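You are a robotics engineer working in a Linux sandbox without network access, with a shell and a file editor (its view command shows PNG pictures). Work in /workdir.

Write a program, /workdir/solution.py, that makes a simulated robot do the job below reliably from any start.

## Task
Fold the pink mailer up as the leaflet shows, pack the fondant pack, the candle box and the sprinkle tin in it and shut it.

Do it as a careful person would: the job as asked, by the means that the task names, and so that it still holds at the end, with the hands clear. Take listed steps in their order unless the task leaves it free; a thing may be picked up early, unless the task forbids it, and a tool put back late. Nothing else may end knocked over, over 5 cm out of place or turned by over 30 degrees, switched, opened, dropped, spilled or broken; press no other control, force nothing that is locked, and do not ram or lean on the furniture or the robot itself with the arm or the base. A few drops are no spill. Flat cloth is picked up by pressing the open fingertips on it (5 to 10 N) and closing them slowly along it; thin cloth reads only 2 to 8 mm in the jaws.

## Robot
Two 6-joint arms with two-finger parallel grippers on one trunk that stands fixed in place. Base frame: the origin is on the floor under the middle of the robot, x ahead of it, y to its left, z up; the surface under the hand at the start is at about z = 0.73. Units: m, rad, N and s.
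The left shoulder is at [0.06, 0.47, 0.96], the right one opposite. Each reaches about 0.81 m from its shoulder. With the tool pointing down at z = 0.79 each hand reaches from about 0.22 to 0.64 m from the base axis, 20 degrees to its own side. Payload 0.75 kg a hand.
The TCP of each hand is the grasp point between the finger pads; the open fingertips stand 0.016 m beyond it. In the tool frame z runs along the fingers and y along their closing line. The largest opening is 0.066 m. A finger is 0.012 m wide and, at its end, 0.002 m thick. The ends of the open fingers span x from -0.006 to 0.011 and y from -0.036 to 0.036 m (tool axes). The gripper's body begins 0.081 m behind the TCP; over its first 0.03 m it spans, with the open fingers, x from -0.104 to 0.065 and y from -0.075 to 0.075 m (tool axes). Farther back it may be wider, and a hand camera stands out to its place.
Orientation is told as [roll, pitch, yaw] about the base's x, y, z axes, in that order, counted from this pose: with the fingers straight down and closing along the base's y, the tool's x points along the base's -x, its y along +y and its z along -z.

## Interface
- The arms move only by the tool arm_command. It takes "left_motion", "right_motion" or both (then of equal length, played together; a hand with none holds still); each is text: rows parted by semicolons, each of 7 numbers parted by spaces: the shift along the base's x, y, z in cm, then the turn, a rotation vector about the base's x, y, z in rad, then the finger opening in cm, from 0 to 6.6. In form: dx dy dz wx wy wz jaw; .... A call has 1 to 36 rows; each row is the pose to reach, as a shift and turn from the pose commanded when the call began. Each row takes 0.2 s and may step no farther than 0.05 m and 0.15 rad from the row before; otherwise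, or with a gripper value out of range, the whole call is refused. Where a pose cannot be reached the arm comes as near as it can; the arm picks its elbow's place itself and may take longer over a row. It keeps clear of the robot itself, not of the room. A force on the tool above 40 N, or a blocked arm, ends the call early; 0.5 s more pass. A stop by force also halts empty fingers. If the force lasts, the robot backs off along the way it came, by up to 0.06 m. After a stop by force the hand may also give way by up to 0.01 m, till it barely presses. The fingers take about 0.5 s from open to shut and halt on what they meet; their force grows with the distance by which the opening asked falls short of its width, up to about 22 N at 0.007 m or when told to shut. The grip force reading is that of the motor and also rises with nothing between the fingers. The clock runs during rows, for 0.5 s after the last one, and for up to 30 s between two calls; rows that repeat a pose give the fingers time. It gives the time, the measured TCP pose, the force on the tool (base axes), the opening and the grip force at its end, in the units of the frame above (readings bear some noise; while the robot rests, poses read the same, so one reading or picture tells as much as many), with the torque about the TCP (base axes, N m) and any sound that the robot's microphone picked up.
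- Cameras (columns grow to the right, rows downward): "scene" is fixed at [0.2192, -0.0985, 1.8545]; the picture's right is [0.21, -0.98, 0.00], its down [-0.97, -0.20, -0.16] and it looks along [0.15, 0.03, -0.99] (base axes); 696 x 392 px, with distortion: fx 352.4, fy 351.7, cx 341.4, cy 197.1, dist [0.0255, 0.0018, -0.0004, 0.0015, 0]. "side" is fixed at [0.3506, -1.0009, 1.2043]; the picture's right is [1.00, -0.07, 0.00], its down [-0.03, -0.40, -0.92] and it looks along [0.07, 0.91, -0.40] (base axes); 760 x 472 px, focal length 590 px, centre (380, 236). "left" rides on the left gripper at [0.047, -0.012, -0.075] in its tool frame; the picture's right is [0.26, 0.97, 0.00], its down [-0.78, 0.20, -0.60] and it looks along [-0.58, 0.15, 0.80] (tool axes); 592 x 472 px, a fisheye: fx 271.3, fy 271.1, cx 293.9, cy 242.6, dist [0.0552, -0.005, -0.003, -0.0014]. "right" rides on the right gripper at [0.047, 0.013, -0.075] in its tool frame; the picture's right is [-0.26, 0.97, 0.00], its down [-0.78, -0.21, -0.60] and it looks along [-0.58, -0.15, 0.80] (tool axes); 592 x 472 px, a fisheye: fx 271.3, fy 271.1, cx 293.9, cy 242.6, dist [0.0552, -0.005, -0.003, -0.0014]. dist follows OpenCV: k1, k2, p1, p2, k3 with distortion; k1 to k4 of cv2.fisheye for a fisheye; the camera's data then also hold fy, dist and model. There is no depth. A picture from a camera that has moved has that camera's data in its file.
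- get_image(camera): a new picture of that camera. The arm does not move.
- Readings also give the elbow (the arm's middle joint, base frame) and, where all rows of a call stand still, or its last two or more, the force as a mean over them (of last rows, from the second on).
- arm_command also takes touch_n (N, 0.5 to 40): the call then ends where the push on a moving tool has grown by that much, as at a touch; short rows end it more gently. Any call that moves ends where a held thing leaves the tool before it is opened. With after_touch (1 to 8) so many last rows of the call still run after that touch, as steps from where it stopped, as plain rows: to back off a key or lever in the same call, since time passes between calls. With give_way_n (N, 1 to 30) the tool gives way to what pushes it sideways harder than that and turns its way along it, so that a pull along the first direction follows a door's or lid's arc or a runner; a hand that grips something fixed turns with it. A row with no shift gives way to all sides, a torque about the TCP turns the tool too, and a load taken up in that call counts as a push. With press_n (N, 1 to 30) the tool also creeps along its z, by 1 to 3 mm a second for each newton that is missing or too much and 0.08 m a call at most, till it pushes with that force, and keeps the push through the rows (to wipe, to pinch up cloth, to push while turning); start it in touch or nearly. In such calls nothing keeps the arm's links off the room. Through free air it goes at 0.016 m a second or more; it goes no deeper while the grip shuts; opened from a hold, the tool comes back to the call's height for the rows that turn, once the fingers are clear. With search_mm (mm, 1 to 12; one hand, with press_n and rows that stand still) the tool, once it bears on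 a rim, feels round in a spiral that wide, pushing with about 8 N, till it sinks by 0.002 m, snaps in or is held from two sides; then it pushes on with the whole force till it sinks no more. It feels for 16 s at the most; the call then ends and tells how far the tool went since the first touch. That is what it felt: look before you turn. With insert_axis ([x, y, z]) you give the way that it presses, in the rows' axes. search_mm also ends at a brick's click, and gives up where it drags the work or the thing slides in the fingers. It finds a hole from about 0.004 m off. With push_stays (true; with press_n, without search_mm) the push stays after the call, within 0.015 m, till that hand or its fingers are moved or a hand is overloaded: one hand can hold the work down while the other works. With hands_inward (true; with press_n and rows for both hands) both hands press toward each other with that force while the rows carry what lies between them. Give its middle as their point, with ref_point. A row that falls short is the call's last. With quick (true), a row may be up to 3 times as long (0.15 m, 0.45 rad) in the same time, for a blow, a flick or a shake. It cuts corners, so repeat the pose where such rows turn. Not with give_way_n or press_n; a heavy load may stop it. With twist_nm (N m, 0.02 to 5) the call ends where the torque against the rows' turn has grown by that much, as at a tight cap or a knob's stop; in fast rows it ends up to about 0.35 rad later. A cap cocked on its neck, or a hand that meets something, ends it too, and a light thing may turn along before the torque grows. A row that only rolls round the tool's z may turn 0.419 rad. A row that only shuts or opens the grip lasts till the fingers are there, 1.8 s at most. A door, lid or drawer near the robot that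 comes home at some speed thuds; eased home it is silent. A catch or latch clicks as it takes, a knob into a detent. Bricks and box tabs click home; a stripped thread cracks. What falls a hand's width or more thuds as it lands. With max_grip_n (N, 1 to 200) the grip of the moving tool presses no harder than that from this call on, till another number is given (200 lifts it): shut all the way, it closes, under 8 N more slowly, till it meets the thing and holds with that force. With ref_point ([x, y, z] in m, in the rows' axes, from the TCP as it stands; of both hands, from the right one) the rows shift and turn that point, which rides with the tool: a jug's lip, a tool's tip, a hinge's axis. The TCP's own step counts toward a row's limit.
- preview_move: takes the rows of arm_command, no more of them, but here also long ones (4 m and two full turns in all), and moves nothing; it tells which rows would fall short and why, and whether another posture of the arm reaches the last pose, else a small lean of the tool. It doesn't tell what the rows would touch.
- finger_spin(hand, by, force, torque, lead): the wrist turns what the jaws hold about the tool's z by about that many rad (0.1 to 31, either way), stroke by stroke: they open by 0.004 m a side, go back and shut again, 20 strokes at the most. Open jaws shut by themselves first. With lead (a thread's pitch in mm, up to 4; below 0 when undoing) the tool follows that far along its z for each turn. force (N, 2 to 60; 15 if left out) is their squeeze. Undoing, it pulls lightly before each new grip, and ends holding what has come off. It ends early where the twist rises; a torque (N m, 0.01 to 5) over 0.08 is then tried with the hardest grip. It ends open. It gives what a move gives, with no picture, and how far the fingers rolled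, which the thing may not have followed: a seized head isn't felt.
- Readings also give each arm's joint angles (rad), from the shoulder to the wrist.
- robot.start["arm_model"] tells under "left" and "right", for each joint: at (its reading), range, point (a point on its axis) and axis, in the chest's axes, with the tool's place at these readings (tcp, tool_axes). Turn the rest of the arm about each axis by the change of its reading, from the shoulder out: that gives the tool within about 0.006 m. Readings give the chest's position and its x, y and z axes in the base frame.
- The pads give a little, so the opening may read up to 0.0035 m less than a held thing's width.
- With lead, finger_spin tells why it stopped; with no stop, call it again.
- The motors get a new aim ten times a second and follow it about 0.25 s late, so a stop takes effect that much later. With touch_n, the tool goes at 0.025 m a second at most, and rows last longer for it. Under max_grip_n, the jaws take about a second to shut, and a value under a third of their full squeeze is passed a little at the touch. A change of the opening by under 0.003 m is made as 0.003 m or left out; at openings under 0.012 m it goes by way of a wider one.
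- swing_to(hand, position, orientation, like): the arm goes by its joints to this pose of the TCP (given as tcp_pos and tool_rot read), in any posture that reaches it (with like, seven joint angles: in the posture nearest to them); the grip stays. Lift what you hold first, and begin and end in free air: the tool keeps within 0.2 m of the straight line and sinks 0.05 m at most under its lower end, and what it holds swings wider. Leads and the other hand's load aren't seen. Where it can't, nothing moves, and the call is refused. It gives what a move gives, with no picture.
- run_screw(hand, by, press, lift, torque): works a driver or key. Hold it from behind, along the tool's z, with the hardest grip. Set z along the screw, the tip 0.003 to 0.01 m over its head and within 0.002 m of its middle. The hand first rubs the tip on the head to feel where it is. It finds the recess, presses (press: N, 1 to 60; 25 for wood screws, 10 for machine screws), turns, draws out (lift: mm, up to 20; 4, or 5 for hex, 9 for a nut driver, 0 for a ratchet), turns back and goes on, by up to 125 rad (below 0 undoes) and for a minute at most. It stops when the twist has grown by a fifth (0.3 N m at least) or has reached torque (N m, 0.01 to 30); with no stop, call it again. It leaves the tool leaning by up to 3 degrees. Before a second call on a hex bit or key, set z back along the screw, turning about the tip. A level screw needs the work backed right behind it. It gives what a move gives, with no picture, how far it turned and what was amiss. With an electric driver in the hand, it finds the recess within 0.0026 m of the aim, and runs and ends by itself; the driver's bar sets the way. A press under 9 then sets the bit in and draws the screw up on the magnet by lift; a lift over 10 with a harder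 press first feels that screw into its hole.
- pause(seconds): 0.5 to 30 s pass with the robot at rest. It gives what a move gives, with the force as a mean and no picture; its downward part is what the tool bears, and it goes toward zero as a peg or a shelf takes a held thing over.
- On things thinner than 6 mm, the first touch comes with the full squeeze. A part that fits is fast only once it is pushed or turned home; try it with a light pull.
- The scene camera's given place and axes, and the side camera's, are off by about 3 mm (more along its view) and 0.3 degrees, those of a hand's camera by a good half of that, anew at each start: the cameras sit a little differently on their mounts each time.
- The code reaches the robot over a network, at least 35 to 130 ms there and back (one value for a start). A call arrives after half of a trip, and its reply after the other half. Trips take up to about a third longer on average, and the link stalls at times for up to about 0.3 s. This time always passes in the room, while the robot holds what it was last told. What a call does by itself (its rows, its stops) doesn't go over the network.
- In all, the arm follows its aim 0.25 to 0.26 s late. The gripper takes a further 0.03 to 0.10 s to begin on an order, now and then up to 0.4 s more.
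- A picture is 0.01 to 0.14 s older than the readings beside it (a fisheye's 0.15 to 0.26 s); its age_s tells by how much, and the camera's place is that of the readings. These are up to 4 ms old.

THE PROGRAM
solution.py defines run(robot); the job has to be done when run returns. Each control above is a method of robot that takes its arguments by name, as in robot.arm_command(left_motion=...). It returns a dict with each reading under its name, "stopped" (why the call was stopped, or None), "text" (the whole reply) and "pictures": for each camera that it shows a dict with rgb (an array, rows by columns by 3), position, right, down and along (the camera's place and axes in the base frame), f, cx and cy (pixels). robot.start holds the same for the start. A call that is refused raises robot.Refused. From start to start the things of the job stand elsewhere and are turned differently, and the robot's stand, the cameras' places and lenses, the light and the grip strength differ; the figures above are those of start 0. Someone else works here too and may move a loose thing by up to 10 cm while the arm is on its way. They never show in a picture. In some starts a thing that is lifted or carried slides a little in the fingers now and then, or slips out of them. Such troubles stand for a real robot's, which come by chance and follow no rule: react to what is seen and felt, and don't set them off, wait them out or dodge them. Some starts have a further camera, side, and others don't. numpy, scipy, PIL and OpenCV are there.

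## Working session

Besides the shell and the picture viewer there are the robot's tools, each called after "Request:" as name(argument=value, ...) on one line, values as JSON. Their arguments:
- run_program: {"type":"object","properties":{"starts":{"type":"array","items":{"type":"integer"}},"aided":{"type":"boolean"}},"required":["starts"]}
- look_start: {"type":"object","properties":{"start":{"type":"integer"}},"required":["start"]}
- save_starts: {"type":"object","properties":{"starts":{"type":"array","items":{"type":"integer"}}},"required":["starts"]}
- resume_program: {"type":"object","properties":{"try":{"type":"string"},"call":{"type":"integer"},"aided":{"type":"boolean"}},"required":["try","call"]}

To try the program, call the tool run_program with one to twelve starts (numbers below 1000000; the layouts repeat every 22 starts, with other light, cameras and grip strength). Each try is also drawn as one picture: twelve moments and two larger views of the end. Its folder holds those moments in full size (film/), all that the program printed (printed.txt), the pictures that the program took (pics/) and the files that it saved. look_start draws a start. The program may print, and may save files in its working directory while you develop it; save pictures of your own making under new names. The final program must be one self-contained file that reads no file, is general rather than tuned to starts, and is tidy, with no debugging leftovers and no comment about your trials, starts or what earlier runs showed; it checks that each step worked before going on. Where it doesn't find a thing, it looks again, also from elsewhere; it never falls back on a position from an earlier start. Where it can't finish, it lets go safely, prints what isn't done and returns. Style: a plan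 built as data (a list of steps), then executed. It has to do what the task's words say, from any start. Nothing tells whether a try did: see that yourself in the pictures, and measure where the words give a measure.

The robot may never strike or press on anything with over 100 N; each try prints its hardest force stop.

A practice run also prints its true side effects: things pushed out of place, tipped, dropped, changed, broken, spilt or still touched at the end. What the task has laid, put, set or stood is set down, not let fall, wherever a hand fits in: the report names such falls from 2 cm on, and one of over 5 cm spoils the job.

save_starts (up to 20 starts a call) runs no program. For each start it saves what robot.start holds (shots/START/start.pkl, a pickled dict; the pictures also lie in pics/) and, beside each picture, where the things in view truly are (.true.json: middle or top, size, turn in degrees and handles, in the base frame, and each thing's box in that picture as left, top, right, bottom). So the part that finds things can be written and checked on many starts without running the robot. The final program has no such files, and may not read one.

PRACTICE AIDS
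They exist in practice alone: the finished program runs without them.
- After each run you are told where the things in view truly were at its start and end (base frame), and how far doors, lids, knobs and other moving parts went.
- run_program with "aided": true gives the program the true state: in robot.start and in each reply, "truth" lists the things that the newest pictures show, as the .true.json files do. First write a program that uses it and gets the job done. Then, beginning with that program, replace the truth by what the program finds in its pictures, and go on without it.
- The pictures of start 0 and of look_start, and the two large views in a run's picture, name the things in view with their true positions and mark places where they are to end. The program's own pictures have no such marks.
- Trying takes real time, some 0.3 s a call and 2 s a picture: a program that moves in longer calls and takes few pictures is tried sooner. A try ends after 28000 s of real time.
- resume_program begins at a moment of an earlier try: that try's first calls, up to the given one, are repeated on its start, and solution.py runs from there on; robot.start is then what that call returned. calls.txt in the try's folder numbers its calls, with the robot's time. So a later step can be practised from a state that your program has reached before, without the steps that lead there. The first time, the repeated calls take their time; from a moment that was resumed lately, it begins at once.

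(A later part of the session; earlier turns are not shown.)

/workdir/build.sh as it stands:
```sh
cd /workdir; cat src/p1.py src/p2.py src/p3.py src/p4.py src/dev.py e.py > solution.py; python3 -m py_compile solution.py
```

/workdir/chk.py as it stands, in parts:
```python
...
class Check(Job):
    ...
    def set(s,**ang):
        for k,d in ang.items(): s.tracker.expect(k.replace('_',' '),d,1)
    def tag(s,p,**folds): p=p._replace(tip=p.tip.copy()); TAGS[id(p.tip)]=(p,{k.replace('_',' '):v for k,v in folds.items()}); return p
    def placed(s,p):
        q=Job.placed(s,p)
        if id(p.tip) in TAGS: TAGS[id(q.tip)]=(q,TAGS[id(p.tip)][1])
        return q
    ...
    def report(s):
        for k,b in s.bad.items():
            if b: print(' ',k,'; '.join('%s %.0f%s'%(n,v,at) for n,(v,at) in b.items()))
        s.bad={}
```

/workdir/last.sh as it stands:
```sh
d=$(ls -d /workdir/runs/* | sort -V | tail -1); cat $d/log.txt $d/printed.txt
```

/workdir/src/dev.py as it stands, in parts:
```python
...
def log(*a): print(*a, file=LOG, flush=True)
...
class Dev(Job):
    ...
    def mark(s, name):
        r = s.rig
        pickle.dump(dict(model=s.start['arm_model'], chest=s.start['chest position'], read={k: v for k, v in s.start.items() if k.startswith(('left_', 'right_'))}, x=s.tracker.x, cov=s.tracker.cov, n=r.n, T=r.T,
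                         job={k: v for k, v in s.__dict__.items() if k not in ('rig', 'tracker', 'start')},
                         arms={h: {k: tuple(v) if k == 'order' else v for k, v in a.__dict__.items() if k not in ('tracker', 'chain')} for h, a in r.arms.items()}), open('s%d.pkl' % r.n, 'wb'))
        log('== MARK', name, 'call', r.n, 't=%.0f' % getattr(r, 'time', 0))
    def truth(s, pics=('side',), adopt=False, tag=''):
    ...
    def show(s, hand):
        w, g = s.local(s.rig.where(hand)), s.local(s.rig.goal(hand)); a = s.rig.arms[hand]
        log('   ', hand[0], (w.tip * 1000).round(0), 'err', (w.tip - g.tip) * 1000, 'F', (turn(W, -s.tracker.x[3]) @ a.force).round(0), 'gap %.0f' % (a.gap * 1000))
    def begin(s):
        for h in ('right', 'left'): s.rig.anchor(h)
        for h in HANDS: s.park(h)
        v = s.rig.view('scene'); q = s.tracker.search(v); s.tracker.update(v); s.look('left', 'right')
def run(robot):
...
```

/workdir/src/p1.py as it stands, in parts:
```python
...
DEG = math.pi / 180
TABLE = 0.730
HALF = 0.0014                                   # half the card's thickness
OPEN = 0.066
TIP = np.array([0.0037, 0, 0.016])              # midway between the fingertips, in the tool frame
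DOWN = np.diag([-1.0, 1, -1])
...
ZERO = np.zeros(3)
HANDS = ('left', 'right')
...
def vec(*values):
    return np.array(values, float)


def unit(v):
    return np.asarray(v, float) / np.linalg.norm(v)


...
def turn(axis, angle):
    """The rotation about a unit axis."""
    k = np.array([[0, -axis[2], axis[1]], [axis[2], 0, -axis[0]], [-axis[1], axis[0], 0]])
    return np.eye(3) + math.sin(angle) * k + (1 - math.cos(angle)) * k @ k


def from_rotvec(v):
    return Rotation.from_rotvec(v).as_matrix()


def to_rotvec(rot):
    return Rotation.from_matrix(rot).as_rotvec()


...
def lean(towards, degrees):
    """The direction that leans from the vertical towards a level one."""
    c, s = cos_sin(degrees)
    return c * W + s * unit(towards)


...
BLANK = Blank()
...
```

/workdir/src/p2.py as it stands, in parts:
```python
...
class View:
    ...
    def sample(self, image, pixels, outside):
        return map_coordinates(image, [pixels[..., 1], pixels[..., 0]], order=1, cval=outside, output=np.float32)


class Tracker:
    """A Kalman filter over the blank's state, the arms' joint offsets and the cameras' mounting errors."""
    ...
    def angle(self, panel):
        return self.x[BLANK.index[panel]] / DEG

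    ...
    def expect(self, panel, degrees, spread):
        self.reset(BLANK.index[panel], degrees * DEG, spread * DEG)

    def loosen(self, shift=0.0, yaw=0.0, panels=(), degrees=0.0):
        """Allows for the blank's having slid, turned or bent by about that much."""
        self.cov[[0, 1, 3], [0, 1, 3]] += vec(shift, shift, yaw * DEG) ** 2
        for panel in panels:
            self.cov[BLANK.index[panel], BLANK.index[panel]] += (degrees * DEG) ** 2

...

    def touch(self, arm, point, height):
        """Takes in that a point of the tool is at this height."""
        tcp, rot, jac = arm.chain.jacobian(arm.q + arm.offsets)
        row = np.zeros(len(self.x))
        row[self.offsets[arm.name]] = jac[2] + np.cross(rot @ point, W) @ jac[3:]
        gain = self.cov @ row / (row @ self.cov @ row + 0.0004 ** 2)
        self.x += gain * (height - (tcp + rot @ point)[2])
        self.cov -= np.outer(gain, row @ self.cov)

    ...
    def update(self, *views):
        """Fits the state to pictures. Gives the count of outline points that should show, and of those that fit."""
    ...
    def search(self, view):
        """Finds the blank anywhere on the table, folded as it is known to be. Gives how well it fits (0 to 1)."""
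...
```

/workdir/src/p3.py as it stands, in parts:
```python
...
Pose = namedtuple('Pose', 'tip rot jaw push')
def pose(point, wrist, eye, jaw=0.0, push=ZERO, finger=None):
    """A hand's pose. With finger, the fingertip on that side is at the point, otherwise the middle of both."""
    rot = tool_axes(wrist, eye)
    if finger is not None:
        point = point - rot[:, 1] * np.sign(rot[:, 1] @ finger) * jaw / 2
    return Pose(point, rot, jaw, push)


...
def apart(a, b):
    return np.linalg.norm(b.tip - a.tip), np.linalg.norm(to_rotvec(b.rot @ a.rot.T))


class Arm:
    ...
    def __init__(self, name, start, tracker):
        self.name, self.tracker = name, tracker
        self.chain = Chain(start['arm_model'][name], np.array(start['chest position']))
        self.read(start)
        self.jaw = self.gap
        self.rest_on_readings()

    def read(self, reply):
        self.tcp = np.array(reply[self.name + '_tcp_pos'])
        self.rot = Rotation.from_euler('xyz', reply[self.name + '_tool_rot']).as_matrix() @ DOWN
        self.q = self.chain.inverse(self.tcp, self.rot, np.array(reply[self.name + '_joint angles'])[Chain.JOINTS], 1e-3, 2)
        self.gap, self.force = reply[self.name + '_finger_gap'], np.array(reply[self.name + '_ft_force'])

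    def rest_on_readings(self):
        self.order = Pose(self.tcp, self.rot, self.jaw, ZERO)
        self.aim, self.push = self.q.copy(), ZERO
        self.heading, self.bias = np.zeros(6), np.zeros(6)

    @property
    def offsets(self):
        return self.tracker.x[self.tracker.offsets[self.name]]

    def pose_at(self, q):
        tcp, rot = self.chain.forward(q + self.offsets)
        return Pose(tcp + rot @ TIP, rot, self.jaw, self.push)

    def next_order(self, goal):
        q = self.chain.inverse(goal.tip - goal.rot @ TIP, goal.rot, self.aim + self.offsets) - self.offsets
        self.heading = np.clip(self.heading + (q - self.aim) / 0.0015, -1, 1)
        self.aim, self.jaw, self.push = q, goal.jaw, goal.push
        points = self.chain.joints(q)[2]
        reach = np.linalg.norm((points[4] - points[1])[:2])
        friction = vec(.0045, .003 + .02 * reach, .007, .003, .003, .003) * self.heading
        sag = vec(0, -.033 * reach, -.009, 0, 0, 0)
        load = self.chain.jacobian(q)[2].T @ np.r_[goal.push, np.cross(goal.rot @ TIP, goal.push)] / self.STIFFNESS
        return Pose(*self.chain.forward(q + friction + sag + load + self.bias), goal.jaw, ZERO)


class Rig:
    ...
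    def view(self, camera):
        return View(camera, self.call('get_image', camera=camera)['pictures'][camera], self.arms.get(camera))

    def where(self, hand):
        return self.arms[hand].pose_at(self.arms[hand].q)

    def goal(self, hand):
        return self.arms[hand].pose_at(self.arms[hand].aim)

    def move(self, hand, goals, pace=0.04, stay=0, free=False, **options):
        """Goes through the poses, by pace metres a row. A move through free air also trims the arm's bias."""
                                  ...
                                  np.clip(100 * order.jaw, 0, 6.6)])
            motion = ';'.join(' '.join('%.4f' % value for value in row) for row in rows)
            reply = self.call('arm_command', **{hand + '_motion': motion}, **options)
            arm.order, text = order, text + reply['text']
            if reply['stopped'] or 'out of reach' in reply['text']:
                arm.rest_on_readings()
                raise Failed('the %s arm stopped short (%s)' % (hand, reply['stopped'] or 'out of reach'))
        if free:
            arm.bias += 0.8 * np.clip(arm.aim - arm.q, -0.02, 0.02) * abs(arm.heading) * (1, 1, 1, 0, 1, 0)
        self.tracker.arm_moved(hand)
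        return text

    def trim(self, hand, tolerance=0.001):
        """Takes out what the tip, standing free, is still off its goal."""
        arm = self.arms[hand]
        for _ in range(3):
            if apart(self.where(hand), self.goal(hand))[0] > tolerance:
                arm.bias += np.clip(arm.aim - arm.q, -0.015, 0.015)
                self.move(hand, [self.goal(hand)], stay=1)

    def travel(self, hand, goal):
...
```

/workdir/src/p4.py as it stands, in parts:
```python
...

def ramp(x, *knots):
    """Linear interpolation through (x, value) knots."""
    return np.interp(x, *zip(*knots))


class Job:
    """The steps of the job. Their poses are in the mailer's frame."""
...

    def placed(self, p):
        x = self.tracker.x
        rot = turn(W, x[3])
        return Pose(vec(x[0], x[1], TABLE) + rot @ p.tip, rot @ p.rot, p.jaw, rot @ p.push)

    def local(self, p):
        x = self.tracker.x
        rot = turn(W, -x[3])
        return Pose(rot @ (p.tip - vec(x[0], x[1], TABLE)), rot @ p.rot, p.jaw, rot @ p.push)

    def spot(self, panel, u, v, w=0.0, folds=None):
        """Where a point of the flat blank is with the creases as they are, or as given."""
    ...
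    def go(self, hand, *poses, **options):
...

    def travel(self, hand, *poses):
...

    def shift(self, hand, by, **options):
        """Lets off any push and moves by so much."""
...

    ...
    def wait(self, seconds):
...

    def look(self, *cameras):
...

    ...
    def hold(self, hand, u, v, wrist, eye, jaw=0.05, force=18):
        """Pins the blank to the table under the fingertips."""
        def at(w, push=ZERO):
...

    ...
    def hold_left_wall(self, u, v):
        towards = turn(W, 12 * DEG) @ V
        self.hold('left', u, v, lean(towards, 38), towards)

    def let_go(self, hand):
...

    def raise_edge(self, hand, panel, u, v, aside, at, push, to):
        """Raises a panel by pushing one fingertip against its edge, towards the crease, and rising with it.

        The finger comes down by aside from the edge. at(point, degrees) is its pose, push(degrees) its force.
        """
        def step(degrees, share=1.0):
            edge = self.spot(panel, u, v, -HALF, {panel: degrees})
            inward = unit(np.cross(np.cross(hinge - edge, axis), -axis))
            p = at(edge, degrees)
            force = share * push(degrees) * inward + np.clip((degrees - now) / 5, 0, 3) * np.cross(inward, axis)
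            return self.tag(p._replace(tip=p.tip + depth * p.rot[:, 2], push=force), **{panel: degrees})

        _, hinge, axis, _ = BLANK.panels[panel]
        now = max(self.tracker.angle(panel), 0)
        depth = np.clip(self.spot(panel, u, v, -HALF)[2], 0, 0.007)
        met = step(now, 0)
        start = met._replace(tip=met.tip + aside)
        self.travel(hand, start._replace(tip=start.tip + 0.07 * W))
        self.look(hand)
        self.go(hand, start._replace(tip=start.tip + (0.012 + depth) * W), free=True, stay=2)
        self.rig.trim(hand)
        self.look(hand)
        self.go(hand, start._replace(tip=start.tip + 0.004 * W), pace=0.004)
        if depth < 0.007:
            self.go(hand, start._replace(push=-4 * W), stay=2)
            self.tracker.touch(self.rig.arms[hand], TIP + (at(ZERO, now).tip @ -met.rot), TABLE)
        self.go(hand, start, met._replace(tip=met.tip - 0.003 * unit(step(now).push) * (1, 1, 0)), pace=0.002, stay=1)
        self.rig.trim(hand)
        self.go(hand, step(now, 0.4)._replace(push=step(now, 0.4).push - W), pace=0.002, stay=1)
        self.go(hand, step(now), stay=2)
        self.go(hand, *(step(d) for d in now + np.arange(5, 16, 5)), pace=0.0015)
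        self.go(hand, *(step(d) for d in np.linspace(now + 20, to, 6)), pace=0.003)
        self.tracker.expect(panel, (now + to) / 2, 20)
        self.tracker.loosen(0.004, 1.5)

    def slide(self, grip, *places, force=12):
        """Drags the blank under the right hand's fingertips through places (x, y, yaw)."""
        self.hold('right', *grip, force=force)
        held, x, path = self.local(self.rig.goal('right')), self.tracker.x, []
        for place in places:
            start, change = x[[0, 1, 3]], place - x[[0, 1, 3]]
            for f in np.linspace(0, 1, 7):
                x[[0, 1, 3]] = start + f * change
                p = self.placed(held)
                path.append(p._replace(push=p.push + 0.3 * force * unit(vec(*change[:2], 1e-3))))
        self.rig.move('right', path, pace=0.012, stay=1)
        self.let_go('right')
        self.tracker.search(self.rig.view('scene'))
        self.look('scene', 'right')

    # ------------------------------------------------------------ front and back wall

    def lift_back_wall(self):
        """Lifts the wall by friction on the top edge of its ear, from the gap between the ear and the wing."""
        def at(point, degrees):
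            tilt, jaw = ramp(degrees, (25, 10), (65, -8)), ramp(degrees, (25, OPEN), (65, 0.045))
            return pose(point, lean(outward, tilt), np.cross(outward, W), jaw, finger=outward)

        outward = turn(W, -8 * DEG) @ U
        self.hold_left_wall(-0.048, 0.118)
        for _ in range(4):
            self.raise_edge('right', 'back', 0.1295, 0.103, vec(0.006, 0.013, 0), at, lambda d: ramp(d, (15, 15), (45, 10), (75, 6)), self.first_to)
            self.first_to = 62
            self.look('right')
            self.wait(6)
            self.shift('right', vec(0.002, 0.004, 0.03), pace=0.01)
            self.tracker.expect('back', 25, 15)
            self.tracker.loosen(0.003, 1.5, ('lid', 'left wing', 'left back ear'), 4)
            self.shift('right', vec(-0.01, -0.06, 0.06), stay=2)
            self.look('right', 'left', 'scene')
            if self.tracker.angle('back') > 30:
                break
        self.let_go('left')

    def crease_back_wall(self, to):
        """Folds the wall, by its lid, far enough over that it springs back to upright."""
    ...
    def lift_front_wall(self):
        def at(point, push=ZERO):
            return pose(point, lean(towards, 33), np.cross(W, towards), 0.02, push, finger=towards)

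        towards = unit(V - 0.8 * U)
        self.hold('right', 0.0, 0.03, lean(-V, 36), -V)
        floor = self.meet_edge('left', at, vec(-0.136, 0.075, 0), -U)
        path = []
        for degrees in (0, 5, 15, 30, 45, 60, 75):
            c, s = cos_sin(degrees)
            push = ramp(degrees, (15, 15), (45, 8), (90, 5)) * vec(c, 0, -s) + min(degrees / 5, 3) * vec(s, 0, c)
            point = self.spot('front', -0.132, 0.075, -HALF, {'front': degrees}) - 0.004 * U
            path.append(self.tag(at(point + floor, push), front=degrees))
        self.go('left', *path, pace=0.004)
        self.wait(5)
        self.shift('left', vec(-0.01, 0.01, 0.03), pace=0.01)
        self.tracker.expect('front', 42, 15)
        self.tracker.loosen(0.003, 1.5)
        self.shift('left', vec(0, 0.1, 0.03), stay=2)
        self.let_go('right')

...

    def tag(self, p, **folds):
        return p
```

```bash
cd /workdir && python3 - <<'E'
s=open('src/p2.py').read()
s=s.replace('''    def touch(self, arm''','''    def calibrate(self, view):
        """Finds how a hand's camera is mounted, from the outline of the open fingers."""
        def shown(places, error):
            return view.pixels((places - view.position - error[:3]) @ from_rotvec(error[3:]) @ view.rot)

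        edges = [((-.0009, .0325, .0152), (.01, 0, 0)), ((-.0009, .0325, .0152), (-.0031, 0, -.018)),
                 ((.0091, .0336, .0152), (.0039, .0059, -.017))]
        corner, way = (np.repeat(np.r_[a, np.multiply(a, (1, -1, 1))], 4, 0) for a in zip(*edges))
        points = corner + way * np.tile([.2, .4, .6, .8], 6)[:, None]
        middle = np.sign(points) * (0, .034, 0) + (.005, 0, .008)
        mount = self.mounts[view.camera]
        error, prior = np.zeros(6), np.linalg.inv(self.cov[mount, mount])
        for span in (14, 14, 8, 4, 3):
            pixels = shown(points, error)
            normal = (shown(points + 0.01 * way, error) - pixels)[:, ::-1] * (1, -1)
            normal *= (np.sign(np.sum(normal * (pixels - shown(middle, error)), 1)) / np.linalg.norm(normal, axis=1))[:, None]
            jac = np.stack([np.sum(normal * (shown(points, error + d) - pixels), 1) for d in 1e-5 * np.eye(6)], 1) / 1e-5
            steps = np.arange(-span, span, 0.25)
            light = view.sample(view.light, pixels[:, None] + steps[:, None] * normal[:, None], 0)
            rise = light[:, 6:] - light[:, :-6]
            off = steps[3:-3][rise.argmax(1)]
            weight = (rise.max(1) > 15) / (1 + (3 * off / span) ** 2)
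            info = prior + jac.T * weight @ jac
            error += np.linalg.solve(info, jac.T @ (weight * off) - prior @ error)
        self.x[mount], self.cov[mount, mount] = error, np.linalg.inv(info)

    def touch(self, arm''')
open('src/p2.py','w').write(s)
s=open('src/p1.py').read()
s=s.replace("TIP = np.array([0.0037, 0, 0.016]) ","TIP = np.array([0.004, 0, 0.016])  ")
open('src/p1.py','w').write(s)
s=open('src/p3.py').read()
s=s.replace("        self.jaw = self.gap\n","        self.jaw, self.slack = self.gap, np.zeros((2, 6))\n")
s=s.replace("        self.heading, self.bias = np.zeros(6), np.zeros(6)\n","        self.heading = np.zeros(6)\n")
s=s.replace('''        friction = vec(.0045, .003 + .02 * reach, .007, .003, .003, .003) * self.heading
        sag = vec(0, -.033 * reach, -.009, 0, 0, 0)
''','''        friction = (vec(.0055, .003 + .022 * reach, .0065, .002, .002, .002) + self.slack[1]) * self.heading
        sag = vec(0, -.04 * reach, -.008, 0, 0, 0) + self.slack[0]
''')
s=s.replace("q + friction + sag + load + self.bias), goal.jaw, ZERO)\n",'''q + friction + sag + load), goal.jaw, ZERO)

    def learn(self, gain):
        """Puts what the free arm is off its aim down to sag and friction, half each."""
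        miss = gain / 2 * np.clip(self.aim - self.q, -0.012, 0.012) * (abs(self.heading) > 0.9)
        self.slack = np.clip(self.slack + (miss, miss * self.heading), -0.012, 0.012)
''')
s=s.replace("            arm.bias += 0.8 * np.clip(arm.aim - arm.q, -0.02, 0.02) * abs(arm.heading) * (1, 1, 1, 0, 1, 0)\n","            arm.learn(0.5)\n")
s=s.replace('''        arm = self.arms[hand]
        for _ in range(3):
            if apart(self.where(hand), self.goal(hand))[0] > tolerance:
                arm.bias += np.clip(arm.aim - arm.q, -0.015, 0.015)
                self.move(hand, [self.goal(hand)], stay=1)
''','''        arm, goal = self.arms[hand], self.goal(hand)
        for _ in range(4):
            if apart(self.where(hand), goal)[0] > tolerance:
                arm.learn(0.5)
                arm.aim = arm.q.copy()
                self.move(hand, [goal], stay=1)
''').replace("tolerance=0.001)","tolerance=0.0015)")
open('src/p3.py','w').write(s)
s=open('src/p4.py').read()
a=s.index("        self.travel(hand, start._replace(tip=start.tip + 0.07 * W))"); b=s.index("        self.go(hand, step(now), stay=2)")
s=s[:a]+'''        beside = raised(met, -0.003 * unit(step(now).push * (1, 1, 0)))
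        self.travel(hand, raised(start, 0.07 * W))
        self.look(hand)
        self.go(hand, raised(start, (0.012 + depth) * W), free=True, stay=2)
        self.look(hand)
        if depth < 0.007:
            self.go(hand, start, start._replace(push=-7 * W), pace=0.004, stay=2)
            self.tracker.touch(self.rig.arms[hand], TIP + (at(ZERO, now).tip @ -met.rot), TABLE)
        self.go(hand, raised(start, 0.006 * W), raised(beside, 0.006 * W), pace=0.004, stay=1, free=True)
        self.rig.trim(hand)
        self.go(hand, beside._replace(push=-3 * W * (depth < 0.007)), pace=0.002, stay=2)
        self.go(hand, step(now, 0.5)._replace(push=step(now, 0.5).push - W), pace=0.002, stay=1)
'''+s[b:]
s=s.replace("start = met._replace(tip=met.tip + aside)","start = raised(met, aside)").replace("raised(","moved(")
s=s.replace("def ramp(x","def moved(p, by):\n    return p._replace(tip=p.tip + by)\n\n\ndef ramp(x")
s=s.replace("self.tracker.expect('back', 25, 15)","self.tracker.expect('back', 0.5 * self.tracker.angle('back'), 15)")
open('src/p4.py','w').write(s)
s=open('src/dev.py').read()
s=s.replace("        v = s.rig.view('scene'); q = s.tracker.search(v); s.tracker.update(v); s.look('left', 'right')","        hv = [s.rig.view(h) for h in HANDS]\n        for v in hv: s.tracker.calibrate(v)\n        v = s.rig.view('scene'); q = s.tracker.search(v); s.tracker.update(v); s.tracker.update(*hv)")
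open('src/dev.py','w').write(s)
E
cat > t3.py <<'E'
exec(open('t2.py').read())
D=[]
for v,e in zip(Vs,E):
    t=Tracker(); t.calibrate(v); x=t.x[t.mounts[v.camera]]; P=vec(0.004,0,.016); D.append(((P-v.position-x[:3])@from_rotvec(x[3:])-(P-v.position-e[:3])@from_rotvec(e[3:]))*1000)
print(np.abs(D).max(0), np.sqrt(np.diag(t.cov)[t.mounts[v.camera]])*1000)
E
python3 t3.py | tail -1
cat > e.py <<'E'
STATE = None
def script(j):
    j.begin(); j.mark('begun'); j.watch = ('back', ); j.first_to = 27
    j.lift_back_wall(); j.truth(); j.look('scene', 'left', 'right'); j.mark('back lifted')
    j.crease_back_wall(144); j.truth(); j.look('scene', 'left', 'right'); j.mark('back creased')
E
sh build.sh
```

```text
[0.3 0.1 0.5] [0.3 0.3 0.4 2.8 2.9 2.4]
```

Request:
run_program(starts=[3], aided=true)

```text
start 3: the program ran to its end; ended at 179 s after 106 calls; force stops 0; side effects: none; picture: runs/031_start3/film.png
truly, at the start (base frame, m): pink mailer middle [0.361, -0.303, 0.731], turned -83.0 degrees; fondant pack middle [0.397, 0.067, 0.746], turned -99.0 degrees; pink mailer inside top [0.364, -0.303, 0.733], turned -83.0 degrees; candle box middle [0.486, 0.06, 0.746], turned -90.0 degrees; sprinkle tin middle [0.307, 0.074, 0.746], turned -94.0 degrees; pink mailer right outer wall middle [0.377, -0.432, 0.731], turned to -0.0 degrees (shut 90.0, open 0.0); pink mailer front wall middle [0.266, -0.316, 0.731], turned to 0.0 degrees (shut 90.0, open 0.0); pink mailer right front ear middle [0.282, -0.431, 0.731], turned to -0.0 degrees (shut 90.0, open 0.0); pink mailer back wall middle [0.455, -0.291, 0.731], turned to -0.0 degrees (shut 90.0, open 0.0); pink mailer right back ear middle [0.469, -0.407, 0.731], turned to 0.0 degrees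 (shut 90.0, open 0.0); pink mailer right wall top middle [0.382, -0.472, 0.731], turned to 0.0 degrees (shut 90.0, open 0.0); pink mailer right inner wall middle [0.387, -0.511, 0.731], turned to 0.0 degrees (shut 90.0, open 0.0); pink mailer left outer wall middle [0.344, -0.174, 0.731], turned to -0.0 degrees (shut 90.0, open 0.0); pink mailer left front ear middle [0.252, -0.2, 0.731], turned to -0.0 degrees (shut 90.0, open 0.0); pink mailer left back ear middle [0.439, -0.176, 0.731], turned to 0.0 degrees (shut 90.0, open 0.0); pink mailer right lid wing middle [0.562, -0.388, 0.731], turned to 0.0 degrees (shut 90.0, open 0.0)
truly, at the end (base frame, m): pink mailer middle [0.348, -0.311, 0.731], turned -85.0 degrees; fondant pack middle [0.397, 0.067, 0.746], turned -99.0 degrees; pink mailer inside top [0.352, -0.311, 0.733], turned -85.0 degrees; candle box middle [0.486, 0.06, 0.746], turned -90.0 degrees; sprinkle tin middle [0.307, 0.074, 0.746], turned -94.0 degrees; pink mailer left inner wall middle [0.329, -0.103, 0.731], turned to 0.1 degrees (shut 90.0, open 0.0); pink mailer left wall top middle [0.332, -0.142, 0.732], turned to -0.2 degrees (shut 90.0, open 0.0); pink mailer left lid wing middle [0.413, -0.195, 0.86], turned to -0.2 degrees (shut 90.0, open 0.0); pink mailer left back ear middle [0.403, -0.189, 0.766], turned to -0.3 degrees (shut 90.0, open 0.0); pink mailer left outer wall middle [0.336, -0.182, 0.732], turned to 0.0 degrees (shut 90.0, open 0.0); pink mailer left front ear middle [0.243, -0.204, 0.732], turned to 0.5 degrees (shut 90.0, open 0.0); pink mailer right lid wing middle [0.434, -0.413, 0.86], turned to -0.0 degrees (shut 90.0, open 0.0); pink mailer tuck flap middle [0.428, -0.304, 0.951], turned to 1.5 degrees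 (shut 90.0, open 0.0); goods board middle [0.397, 0.067, 0.734], turned -94.0 degrees; pink mailer lid middle [0.424, -0.304, 0.861], turned to 7.7 degrees (shut 90.0, open 0.0); pink mailer back wall middle [0.414, -0.305, 0.768], turned to 79.2 degrees (shut 90.0, open 0.0)
truly, parts that move: pink mailer right outer wall turns from 90 (shut) to 0 (open) degrees: -0 at the start, -0 to -0 on the way, 0 at the end; pink mailer front wall turns from 90 (shut) to 0 (open) degrees: 0 at the start, 0 to 0 on the way, 0 at the end; pink mailer right front ear turns from 90 (shut) to 0 (open) degrees: -0 at the start, -0 to -0 on the way, 0 at the end; pink mailer back wall turns from 90 (shut) to 0 (open) degrees: -0 at the start, -0 to 137.7 on the way, 79.2 at the end; pink mailer right back ear turns from 90 (shut) to 0 (open) degrees: 0 at the start, 0 to 0 on the way, -0 at the end; pink mailer right wall top turns from 90 (shut) to 0 (open) degrees: 0 at the start, 0 to 0 on the way, -0 at the end; pink mailer right inner wall turns from 90 (shut) to 0 (open) degrees: 0 at the start, 0 to 0 on the way, -0 at the end; pink mailer left outer wall turns from 90 (shut) to 0 (open) degrees: -0 at the start, -0 to -0 on the way, 0 at the end
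```

```bash
cd /workdir && sh last.sh
```

```text
== MARK begun call 7 t=7
   look left 252/301  back -0/-0
    l [-49. 116.   7.] err [-1.1 -1.9  1.3] F [-2.  6. 30.] gap 50
   look right 117/171  back 0/-0
   look right 74/102  back 0/-0
    r [105. 118.   8.] err [ 1.5 -2.2  2.3] F [-8. -5. 17.] gap 65
    r [101. 108.  10.] err [ 1.1  0.  -1.8] F [12.  7. -6.] gap 66
      trim [ 1.1  0.2 -1.8] 1 [ 0.  -0.6 -0.1]
    r [ 98. 105.   6.] err [-2.1 -2.3  0.1] F [-4. -2. 12.] gap 65
    r [ 97. 105.   6.] err [-0.2 -2.4 -0.1] F [19.  4. -4.] gap 66
    r [ 97. 105.   6.] err [-0.5 -2.9  0.1] F [23.  3. -4.] gap 66
    r [ 91. 102.  19.] err [-4.5 -5.8 -5.2] F [23.  1. -6.] gap 66
    r [ 87. 102.  32.] err [-3.9 -5.9 -5.4] F [22.  3. -3.] gap 66
   look right 57/125  back 22/21 lbe 0/4
    r [ 98. 114.  73.] err [0.  0.4 2.7] F [ 0.  0. -6.] gap 66
   look right+left+scene 696/780  back 5/5
   look right 109/165  back 5/5
   look right 72/112  back 5/5
    r [ 99. 118.   7.] err [-3.2 -2.7  1.6] F [-4. -3. 20.] gap 64
    r [ 99. 108.  14.] err [0.3 0.1 1.7] F [12.  6. -5.] gap 66
      trim [0.3 0.2 1.7] 1 [-0.   0.  -0.9]
    r [100. 108.   6.] err [ 1.2  0.3 -0.1] F [-7. -3.  8.] gap 66
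    r [ 96. 107.   6.] err [ 0.3 -0.3  0.2] F [18.  4. -3.] gap 66
    r [ 96. 107.   6.] err [ 0.  -0.7  0.3] F [15. -1. -0.] gap 66
    r [ 92. 106.  21.] err [-0.7 -1.9 -2.5] F [23.  3. -4.] gap 66
    r [ 71. 104.  53.] err [-0.3 -2.  -1.1] F [15.  5.  0.] gap 48
   look right 50/97  back 58/58 lbe 1/11 lw -0/-8
    r [ 78. 113.  86.] err [ 1.  -0.3  0.4] F [ 0. -0. -6.] gap 47
   look right+left+scene 662/763  back 19/19
   look right 98/159  back 20/19
   look right 71/132  back 20/19
    r [ 95. 108.  28.] err [-0.2  0.  -0.2] F [11.  7. -4.] gap 66
      trim [-0.2  0.  -0.2] 0 [-0.2  0.  -0.2]
    r [ 95. 107.  23.] err [-0.6 -0.9  0.2] F [-4. -2.  4.] gap 66
    r [ 94. 106.  22.] err [ 1.9 -1.5 -0.1] F [19.  5. -0.] gap 66
    r [ 94. 106.  22.] err [ 1.7 -1.9  0. ] F [12. -2.  2.] gap 66
    r [ 88. 106.  37.] err [ 0.7 -1.8  1. ] F [20.  4.  3.] gap 63
    r [ 74. 105.  54.] err [ 2.7 -1.4  0.7] F [16.  3.  2.] gap 48
   look right 46/100  back 58/58 lbe -0/10 lw -1/-10
    r [ 75. 111.  84.] err [ 0.7 -1.  -0.1] F [ 0. -1. -6.] gap 46
   look right+left+scene 668/759  back 19/19
   look right 100/159  back 20/19
   look right 71/128  back 20/19
    r [ 95. 109.  27.] err [-0.2  0.9 -1.4] F [12.  7. -6.] gap 66
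      trim [-0.3  0.9 -1.4] 1 [-0.  -0.2  0.6]
    r [ 95. 107.  22.] err [-0.3 -0.4 -0.7] F [1. 1. 4.] gap 66
    r [ 94. 106.  23.] err [ 1.5 -1.4  1. ] F [16.  4. -0.] gap 66
    r [ 94. 106.  23.] err [ 1.3 -1.8  1.1] F [20.  1.  1.] gap 66
    r [ 87. 106.  38.] err [-0.  -1.4  1.6] F [20.  5.  3.] gap 63
    r [ 72. 105.  55.] err [ 1.  -1.1  1.8] F [14.  4.  4.] gap 47
   look right 46/104  back 59/60 lbe -0/12 lw -1/-10
    r [ 75. 113.  87.] err [ 1.  -0.3  2.5] F [-0. -1. -5.] gap 46
   look right+left+scene 665/774  back 20/20
   TRUE (0.351 -0.310 6)  back=20
   look scene+left+right 691/818  back 20/20
== MARK back lifted call 89 t=139
   look left 235/292  back 20/20
    l [  2. 205.   5.] err [ 2.3  0.1 -0.5] F [-2.  8. 29.] gap 50
   TRUE (0.348 -0.311 5)  back=79 lid=8
   look scene+left+right 917/983  back 80/79
== MARK back creased call 106 t=178
```

```bash
cd /workdir
python3 - <<'E'
s=open('src/p4.py').read()
s=s.replace('''    def placed(self, p):
        x = self.tracker.x
        rot = turn(W, x[3])
        return Pose(vec(x[0], x[1], TABLE) + rot @ p.tip, rot @ p.rot, p.jaw, rot @ p.push)
''','''    @property
    def place(self):
        return self.tracker.x[[0, 1, 3]]

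    def placed(self, p, place=None):
        x, y, yaw = self.place if place is None else place
        rot = turn(W, yaw)
        return Pose(vec(x, y, TABLE) + rot @ p.tip, rot @ p.rot, p.jaw, rot @ p.push)
''')
a=s.index("    def slide"); b=s.index("    # ------------------------------------------------------------ front and back")
s=s[:a]+'''    def slide(self, grip, *places, force=12):
        """Drags the blank under the right hand's fingertips through places (x, y, yaw)."""
        self.hold('right', *grip, force=force)
        held, start, path = self.local(self.rig.goal('right')), self.place, []
        for place in places:
            for f in np.linspace(0, 1, 7):
                p = self.placed(held, start + f * (place - start))
                path.append(p._replace(push=p.push + self.drag * force * unit(vec(*(place - start)[:2], 1e-3))))
            start = place
        self.rig.move('right', path, pace=0.012, stay=1)
        self.show('right') if 0 else log('     end', (self.rig.where('right').tip - self.rig.goal('right').tip) * 1000, to_rotvec(self.rig.where('right').rot @ self.rig.goal('right').rot.T) / DEG)
        self.let_go('right')
        self.tracker.search(self.rig.view('scene'))
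        self.look('scene', 'right')

'''+s[b:]
open('src/p4.py','w').write(s)
s=open('chk.py').read()
s=s.replace("def placed(s,p):\n        q=Job.placed(s,p)","def placed(s,p,place=None):\n        q=Job.placed(s,p,place)")
open('chk.py','w').write(s)
E
cat > e.py <<'E'
STATE = None
def script(j):
    j.begin(); j.drag = .3; j.rig.verbose = False
    def rel(dx, dy, da): return j.place + vec(dx, dy, da * DEG)
    def test(name, grip, *d, **k):
        p0 = j.place; j.slide(grip, *[rel(*x) for x in d], **k); log(name, d, k, '->', (j.place - p0) * (1000, 1000, 1 / DEG))
    g = (0, 0, W, -U, OPEN)
    test('trans', g, (.05, .04, 0))
    test('rot', g, (0, 0, 20))
    test('rot+tr', g, (0, -.05, -10), (0, 0, -20))
    test('rot weak', g, (0, 0, 20), force=6)
    test('rot u', (0, 0, W, -V, OPEN), (0, 0, -20))
    test('rot+tr strong', g, (-.03, 0, 10), (0, 0, 20), force=20)
    test('small', g, (-.015, .01, 0))
    test('rot wall', (0.095, 0, W, -U, OPEN), (0, 0, -15))
E
sh build.sh
```

```text
(no output)
```

Request:
run_program(starts=[7], aided=true)

```text
start 7: the program ran to its end; ended at 76 s after 57 calls; force stops 1, the hardest at 40 N; side effects: kit box is still touched; picture: runs/032_start7/film.png
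truly, at the start (base frame, m): pink mailer middle [0.306, -0.347, 0.731], turned -146.0 degrees; fondant pack middle [0.413, 0.142, 0.746], turned -50.0 degrees; pink mailer inside top [0.308, -0.351, 0.733], turned -146.0 degrees; candle box middle [0.477, 0.206, 0.746], turned -41.0 degrees; sprinkle tin middle [0.35, 0.078, 0.746], turned -45.0 degrees; goods board middle [0.413, 0.142, 0.734], turned -45.0 degrees; pink mailer left outer wall middle [0.414, -0.274, 0.731], turned to -0.0 degrees (shut 90.0, open 0.0); pink mailer back wall middle [0.36, -0.426, 0.731], turned to -0.0 degrees (shut 90.0, open 0.0); pink mailer left back ear middle [0.455, -0.36, 0.731], turned to 0.0 degrees (shut 90.0, open 0.0); pink mailer left wall top middle [0.447, -0.252, 0.731], turned to 0.0 degrees (shut 90.0, open 0.0); pink mailer front wall middle [0.253, -0.269, 0.731], turned to 0.0 degrees (shut 90.0, open 0.0); pink mailer left front ear middle [0.349, -0.204, 0.731], turned to -0.0 degrees (shut 90.0, open 0.0); pink mailer left inner wall middle [0.479, -0.23, 0.731], turned to 0.0 degrees (shut 90.0, open 0.0); pink mailer right outer wall middle [0.199, -0.421, 0.731], turned to -0.0 degrees (shut 90.0, open 0.0); pink mailer left lid wing middle [0.503, -0.442, 0.731], turned to 0.0 degrees (shut 90.0, open 0.0); pink mailer lid middle [0.413, -0.504, 0.731], turned to -0.0 degrees (shut 90.0, open 0.0)
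truly, at the end (base frame, m): pink mailer middle [0.352, -0.303, 0.731], turned -149.0 degrees; fondant pack middle [0.413, 0.142, 0.746], turned -50.0 degrees; pink mailer inside top [0.354, -0.307, 0.733], turned -149.0 degrees; candle box middle [0.477, 0.206, 0.746], turned -41.0 degrees; sprinkle tin middle [0.35, 0.078, 0.746], turned -45.0 degrees; pink mailer back wall middle [0.401, -0.385, 0.732], turned to 0.0 degrees (shut 90.0, open 0.0); pink mailer front wall middle [0.303, -0.221, 0.732], turned to 0.1 degrees (shut 90.0, open 0.0); pink mailer right outer wall middle [0.241, -0.37, 0.732], turned to 0.0 degrees (shut 90.0, open 0.0); pink mailer left outer wall middle [0.464, -0.236, 0.732], turned to 0.0 degrees (shut 90.0, open 0.0); pink mailer right back ear middle [0.301, -0.444, 0.732], turned to 0.0 degrees (shut 90.0, open 0.0); pink mailer left back ear middle [0.5, -0.324, 0.732], turned to 0.0 degrees (shut 90.0, open 0.0); pink mailer right front ear middle [0.204, -0.282, 0.732], turned to 0.0 degrees (shut 90.0, open 0.0); pink mailer left front ear middle [0.404, -0.162, 0.732], turned to 0.0 degrees (shut 90.0, open 0.0); pink mailer right wall top middle [0.207, -0.391, 0.732], turned to 0.0 degrees (shut 90.0, open 0.0); pink mailer left wall top middle [0.498, -0.216, 0.732], turned to -0.0 degrees (shut 90.0, open 0.0); pink mailer lid middle [0.45, -0.466, 0.732], turned to -0.0 degrees (shut 90.0, open 0.0)
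truly, parts that move: pink mailer left outer wall turns from 90 (shut) to 0 (open) degrees: -0 at the start, -0 to -0 on the way, 0 at the end; pink mailer back wall turns from 90 (shut) to 0 (open) degrees: -0 at the start, -0 to -0 on the way, 0 at the end; pink mailer left back ear turns from 90 (shut) to 0 (open) degrees: 0 at the start, 0 to 0 on the way, 0 at the end; pink mailer left wall top turns from 90 (shut) to 0 (open) degrees: 0 at the start, 0 to 0 on the way, -0 at the end; pink mailer front wall turns from 90 (shut) to 0 (open) degrees: 0 at the start, 0 to 0.1 on the way, 0.1 at the end; pink mailer left front ear turns from 90 (shut) to 0 (open) degrees: -0 at the start, -0 to -0 on the way, 0 at the end; pink mailer left inner wall turns from 90 (shut) to 0 (open) degrees: 0 at the start, 0 to 0 on the way, 0 at the end; pink mailer right outer wall turns from 90 (shut) to 0 (open) degrees: -0 at the start, -0 to -0 on the way, 0 at the end
```

```bash
cd /workdir && sh last.sh
```

```text
     end [ 0.  -2.1 -0.1] [-0.1  0.1 -0.1]
trans ((0.05, 0.04, 0),) {} -> [47.2 37.4 -1.8]
     end [ 4.3 -7.8  0.8] [-0.2 -0.  -1.6]
rot ((0, 0, 20),) {} -> [1.5 4.1 0.2]
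     end [ 3.7 -6.5  0.3] [-0.2 -0.1 -1.5]
rot+tr ((0, -0.05, -10), (0, 0, -20)) {} -> [ 1.9 -3.4 -3.5]
     end [ 1.5 -3.2  0.4] [ 0.   0.2 -1.1]
rot weak ((0, 0, 20),) {'force': 6} -> [1.7 4.5 0.3]
     end [-7.5 -1.7  0.8] [-0.6  1.4  1.4]
rot u ((0, 0, -20),) {} -> [ 5.8  2.  -0.6]
FAILED the right arm stopped short (stopped in row 18 (right hand): the force on the tool passed its limit at 40 N (the readings are from after the stop); the commanded pose is now the measured one) ["    self.rig.move('right', path, pace=0.012, stay=1)", '  File "solution.py", line 563, in move']
```

```bash
cd /workdir
python3 - <<'E'
s=open('src/p4.py').read()
a=s.index("    def raise_edge"); b=s.index("    def tag(")
s=s[:a]+'''    def raise_edge(self, hand, panel, u, v, aside, at, push, to):
        """Raises a panel by pushing one fingertip against its edge, towards the crease, and rising with it.

        The finger comes down by aside from the edge. at(point, degrees) is its pose, push(degrees) its force.
        """
        def step(degrees, share=1.0, lift=0.0):
            edge = self.spot(panel, u, v, -HALF, {panel: degrees})
            inward = unit(np.cross(np.cross(hinge - edge, axis), -axis))
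            p = at(edge, degrees)
            force = share * push(degrees) * inward + lift * np.cross(inward, axis)
            return self.tag(p._replace(tip=p.tip + depth * p.rot[:, 2], push=force), **{panel: degrees})

        _, hinge, axis, _ = BLANK.panels[panel]
        now = max(self.tracker.angle(panel), 0)
        depth = np.clip(self.spot(panel, u, v, -HALF)[2], 0, 0.007)
        met = step(now, 0)
        start, beside = moved(met, aside), moved(met, -0.003 * unit(step(now).push * (1, 1, 0)))
        self.travel(hand, moved(start, 0.07 * W))
        self.look(hand)
        self.go(hand, moved(start, (0.012 + depth) * W), free=True, stay=2)
        self.look(hand)
        if depth < 0.007:
            self.go(hand, start, start._replace(push=-7 * W), pace=0.004, stay=2)
            self.tracker.touch(self.rig.arms[hand], TIP + (at(ZERO, now).tip @ -met.rot), TABLE)
        self.go(hand, moved(start, 0.006 * W), moved(beside, 0.006 * W), pace=0.004, stay=1, free=True)
        self.rig.trim(hand)
        self.go(hand, beside._replace(push=-3 * W * (depth < 0.007)), pace=0.002, stay=2)
        self.go(hand, step(now, 0.5, -1), pace=0.002, stay=1)
        self.go(hand, step(now), stay=2)
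        self.go(hand, *(step(now + 5 * k, 1, k) for k in (1, 2, 3)), pace=0.0015)
        self.go(hand, *(step(d, 1, 3) for d in np.linspace(now + 20, to, 6)), pace=0.003)
        self.tracker.expect(panel, to - 5, 20)
        self.tracker.loosen(0.004, 1.5)
        self.look(hand)
        self.wait(6)
        return step

    def drag(self, *places):
        """Drags the blank under the right hand's fingertips through places (x, y)."""
        self.hold('right', 0, 0, W, -U, OPEN, 12)
        held, start, path = self.rig.goal('right'), self.place[:2], []
        for a, b in zip((start, *places), places):
            pull = held._replace(push=held.push + 4 * vec(*unit(b - a), 0))
            path += [moved(pull, vec(*(place - start), 0)) for place in (a, b)]
        self.rig.move('right', path, pace=0.012, stay=1)
        self.tracker.x[:2] = places[-1]
        self.tracker.loosen(0.008, 3)
        self.let_go('right')
        self.look('scene', 'right')

    # ------------------------------------------------------------ front and back wall

    def lift_back_wall(self):
        """Lifts the wall by the top edge of its ear, from the gap between the ear and the wing."""
        def at(point, degrees):
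            tilt, jaw = ramp(degrees, (25, 10), (65, -8)), ramp(degrees, (25, OPEN), (65, 0.045))
            return pose(point, lean(outward, tilt), np.cross(outward, W), jaw, finger=outward)

        outward = turn(W, -8 * DEG) @ U
        self.hold_left_wall(-0.048, 0.118)
        for _ in range(4):
            step = self.raise_edge('right', 'back', 0.1295, 0.103, vec(0.006, 0.013, 0), at, lambda d: ramp(d, (15, 15), (45, 10), (75, 6)), 62)
            self.go('right', step(50, 0.8, 2), step(40, 0.6, 1), step(33, 0.3), pace=0.004)
            self.shift('right', vec(0.002, 0.004, 0.03), pace=0.01)
            self.tracker.expect('back', 0.55 * self.tracker.angle('back'), 12)
            self.tracker.loosen(0.003, 1.5, ('lid', 'left wing', 'left back ear'), 4)
            self.shift('right', vec(-0.01, -0.06, 0.06), stay=2)
            self.look('right', 'left', 'scene')
            if self.tracker.angle('back') > 25:
                break
        self.let_go('left')

    def crease_back_wall(self, to):
        """Folds the wall, by its lid, far enough over that it springs back to upright."""
        def at(degrees, clear=0.0):
            folds = {'back': degrees, 'lid': 0, 'tuck': 0}
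            if degrees <= 105:
                point = self.spot('tuck', 0.314, 0.02, 0, folds) + vec(0.011 + clear, 0, -0.02)
            else:
                point = self.spot('tuck', ramp(degrees, (110, 0.294), (145, 0.24)), 0.02, -0.006 - clear, folds)
            return self.tag(pose(point, lean(-U - V, ramp(degrees, (35, 27), (80, 0))), -U), back=degrees)

        self.hold_left_wall(0, 0.205)
        now = self.tracker.angle('back') + 0.7 * self.tracker.angle('lid')
        first = at(now, 0.02)
        self.travel('right', first._replace(tip=vec(0.05, -0.2, first.tip[2] + 0.06)), moved(first, 0.05 * W))
        self.go('right', first, *(at(d) for d in np.linspace(now, to + 10, 12)), pace=0.02)
        self.wait(8)
        self.go('right', *(at(d, 0.015) for d in np.linspace(to, 75, 6)), pace=0.03)
        self.tracker.expect('back', 0.58 * to, 6)
        self.tracker.loosen(0.003, 1.5, ('lid', 'tuck'), 5)
        self.shift('right', 0.05 * W)
        self.shift('right', vec(-0.1, -0.2, 0))
        self.let_go('left')

    def lift_front_wall(self):
        def at(point, degrees):
            return pose(point, lean(-U, ramp(degrees, (20, 7), (80, 12))), V, ramp(degrees, (25, OPEN), (70, 0.02)), finger=-U)

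        self.hold_left_wall(0.015, 0.118)
        for _ in range(4):
            step = self.raise_edge('right', 'front', -0.132, 0.052, -0.007 * U, at, lambda d: ramp(d, (15, 13), (45, 9), (75, 6)), 80)
            self.go('right', step(65, 0.8, 2), step(55, 0.6, 1), step(44, 0.3), pace=0.004)
            self.shift('right', vec(-0.002, 0, 0.03), pace=0.01)
            self.tracker.expect('front', 0.55 * self.tracker.angle('front'), 12)
            self.tracker.loosen(0.003, 1.5)
            self.shift('right', vec(0.01, -0.06, 0.03), stay=2)
            self.look('right', 'left', 'scene')
            if self.tracker.angle('front') > 35:
                break
        self.let_go('left')

    def crease_front_wall(self, to):
        def at(degrees, clear=0.0):
            if degrees <= 100:
                point = self.spot('front', -0.132, 0.035, 0, {'front': degrees}) + vec(-0.008 - clear, 0, -0.013)
            else:
                point = self.spot('front', -0.119, 0.035, -0.004 - clear, {'front': degrees})
            return self.tag(pose(point, lean(-U, ramp(degrees, (60, 3), (130, 22))), V), front=degrees)

        self.hold_left_wall(0, 0.205)
        now = self.tracker.angle('front')
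        first = at(now, 0.008)
        self.travel('right', first._replace(tip=first.tip * (1, 1, 0) + 0.12 * W))
        self.look('right')
        self.go('right', first, *(at(d) for d in np.linspace(now, to + 6, 9)), pace=0.012)
        self.wait(8)
        self.go('right', *(at(d, 0.008) for d in np.linspace(to, 70, 5)), pace=0.012)
        self.tracker.expect('front', 0.58 * to, 6)
        self.tracker.loosen(0.003, 1.5)
        self.shift('right', 0.07 * W)
        self.let_go('left')

'''+s[b:]
open('src/p4.py','w').write(s)
E
cat > c1.py <<'E'
from chk import *
for c in ((.365,-.275,-16),):
    j=Check(*c); print(c)
    try: j.lift_back_wall(); j.set(back=34); j.crease_back_wall(148); j.lift_front_wall(); j.crease_front_wall(148)
    except Failed as e: print(e)
    j.report()
E
python3 c1.py | cut -c1-200
```

```text
(0.365, -0.275, -16)
the left arm cannot reach [ 0.41 -0.17  0.83]
  hold:84 l LIMIT1 6
  hold:85 l LIMIT1 4
  raise_edge:119 r left back ear/tip 1; left wing/tip 1; back/tip 6
  raise_edge:121 r back/tip 5; left back ear/tip 1; left wing/tip -1
  raise_edge:122 r left wing/tip 1 @18
  raise_edge:123 r left wing/tip 1 @18
  raise_edge:124 r left wing/tip -1 @28
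  raise_edge:125 r left wing/tip -1 @42; hands rail-d405 3 @62; lid/finger 4 @57; left wing/finger -1 @57
  lift_back_wall:157 r left wing/tip -1 @40; lid/finger 5 @50
  lift_back_wall:158 r back/tip 4; left back ear/tip -1; left wing/tip -0
  lift_back_wall:165 l LIMIT1 4
  crease_back_wall:181 r tuck/finger -1 @34
```

```bash
cd /workdir
python3 - <<'E'
s=open('src/p4.py').read()
s=s.replace('''        towards = turn(W, 12 * DEG) @ V
        self.hold('left', u, v, lean(towards, 38), towards)
''','''        towards = turn(W, 15 * DEG - self.place[2] / 2) @ V
        self.hold('left', u, v, lean(towards, 41), towards)
''')
s=s.replace('''    # ------------------------------------------------------------ front and back wall
''','''    def swivel(self, by):
        """Turns the blank by pushing on a far edge."""
        point, way, centre = (vec(0.275, -0.078, 0), V, -0.035 * U) if by > 0 else (vec(0.055, -0.225, 0), -U, vec(0.055, 0.09, 0))
        met = pose(point - 0.003 * way, W, -U)
        start = moved(met, -0.012 * way)
        self.travel('right', moved(start, 0.07 * W))
        self.look('right')
        self.go('right', moved(start, 0.01 * W), free=True)
        self.go('right', start, start._replace(push=-5 * W), pace=0.005, stay=1)
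        path = [met._replace(tip=centre + turn(W, a) @ (met.tip - centre), push=3 * turn(W, a) @ way - 4 * W) for a in np.linspace(0, by, 9)]
        self.go('right', *path, pace=0.012, stay=1)
        self.let_go('right')
        self.tracker.x[:2] = self.placed(Pose(centre - turn(W, by) @ centre, DOWN, 0, ZERO)).tip[:2]
        self.tracker.x[3] += by
        self.tracker.loosen(0.015, 5)
        self.look('scene')
        self.look('scene', 'right')

    # ------------------------------------------------------------ front and back wall
''')
s=s.replace("self.hold_left_wall(0.015, 0.118)","self.hold_left_wall(0.02, 0.14)").replace("'front', -0.132, 0.052,","'front', -0.132, 0.075,").replace("self.hold_left_wall(-0.048, 0.118)","self.hold_left_wall(-0.048, 0.125)").replace("self.hold_left_wall(0, 0.205)","self.hold_left_wall(-0.01, 0.205)")
open('src/p4.py','w').write(s)
E
cat > c1.py <<'E'
from chk import *
for c in ((.35,-.28,0),):
    j=Check(*c); print(c)
    try: j.lift_back_wall(); j.set(back=34); j.crease_back_wall(148); j.tracker.x[0]=.385; j.lift_front_wall(); j.crease_front_wall(148)
    except Failed as e: print(e)
    j.report()
E
python3 c1.py | cut -c1-200 | grep -v "^  raise_edge:1[12][0-49]"
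```

```text
(0.35, -0.28, 0)
  hold:84 l q5 12
  hold:85 l q5 12; LIMIT1 5
  raise_edge:117 r plate-rail 11
  raise_edge:125 r left wing/tip -1 @42; hands rail-d405 5 @62; lid/finger 4 @57; left wing/finger -1 @57
  lift_back_wall:175 r left wing/tip -1 @40; lid/finger 5 @50
  lift_back_wall:176 r back/tip 4; left back ear/tip -1; left wing/tip -0
  crease_back_wall:199 r tuck/finger -1 @34
  crease_back_wall:206 l q5 12
  lift_front_wall:216 r front/tip -0
  lift_front_wall:223 l LIMIT1 5
  crease_front_wall:238 r plate-rail 8 @24; LIMIT5 1 @154
  crease_front_wall:240 r LIMIT5 3 @148
```

```bash
cd /workdir && sed -i 's/ramp(degrees, (60, 3), (130, 22))), V), front/ramp(degrees, (60, 3), (130, 22))), -V), front/' src/p4.py && cat > e.py <<'E'
STATE = None
def put(j, x, y, a):
    for _ in range(3):
        if abs(j.place[2] / DEG - a) > 3: j.swivel(a * DEG - j.place[2]); log('swivel', j.place * (1000, 1000, 1 / DEG))
    for _ in range(3):
        if np.linalg.norm(j.place[:2] - (x, y)) > .008: j.drag(vec(x, y)); log('drag', j.place * (1000, 1000, 1 / DEG))
def script(j):
    j.begin(); j.watch = (); j.rig.verbose = False
    put(j, .35, -.28, 0); j.mark('put')
    j.lift_back_wall(); j.truth(); j.mark('back lifted')
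    j.crease_back_wall(148); j.truth(); j.look('scene', 'left', 'right'); j.mark('back creased')
    put(j, .385, -.28, 0); j.rig.verbose = True; j.watch = ('front',)
    j.lift_front_wall(); j.truth(); j.mark('front lifted')
    j.crease_front_wall(148); j.truth(); j.look('scene', 'left', 'right'); j.mark('front creased')
E
sh build.sh; python3 c1.py | grep crease_front
```

```text
  crease_front_wall:238 r plate-rail 8 @24
```

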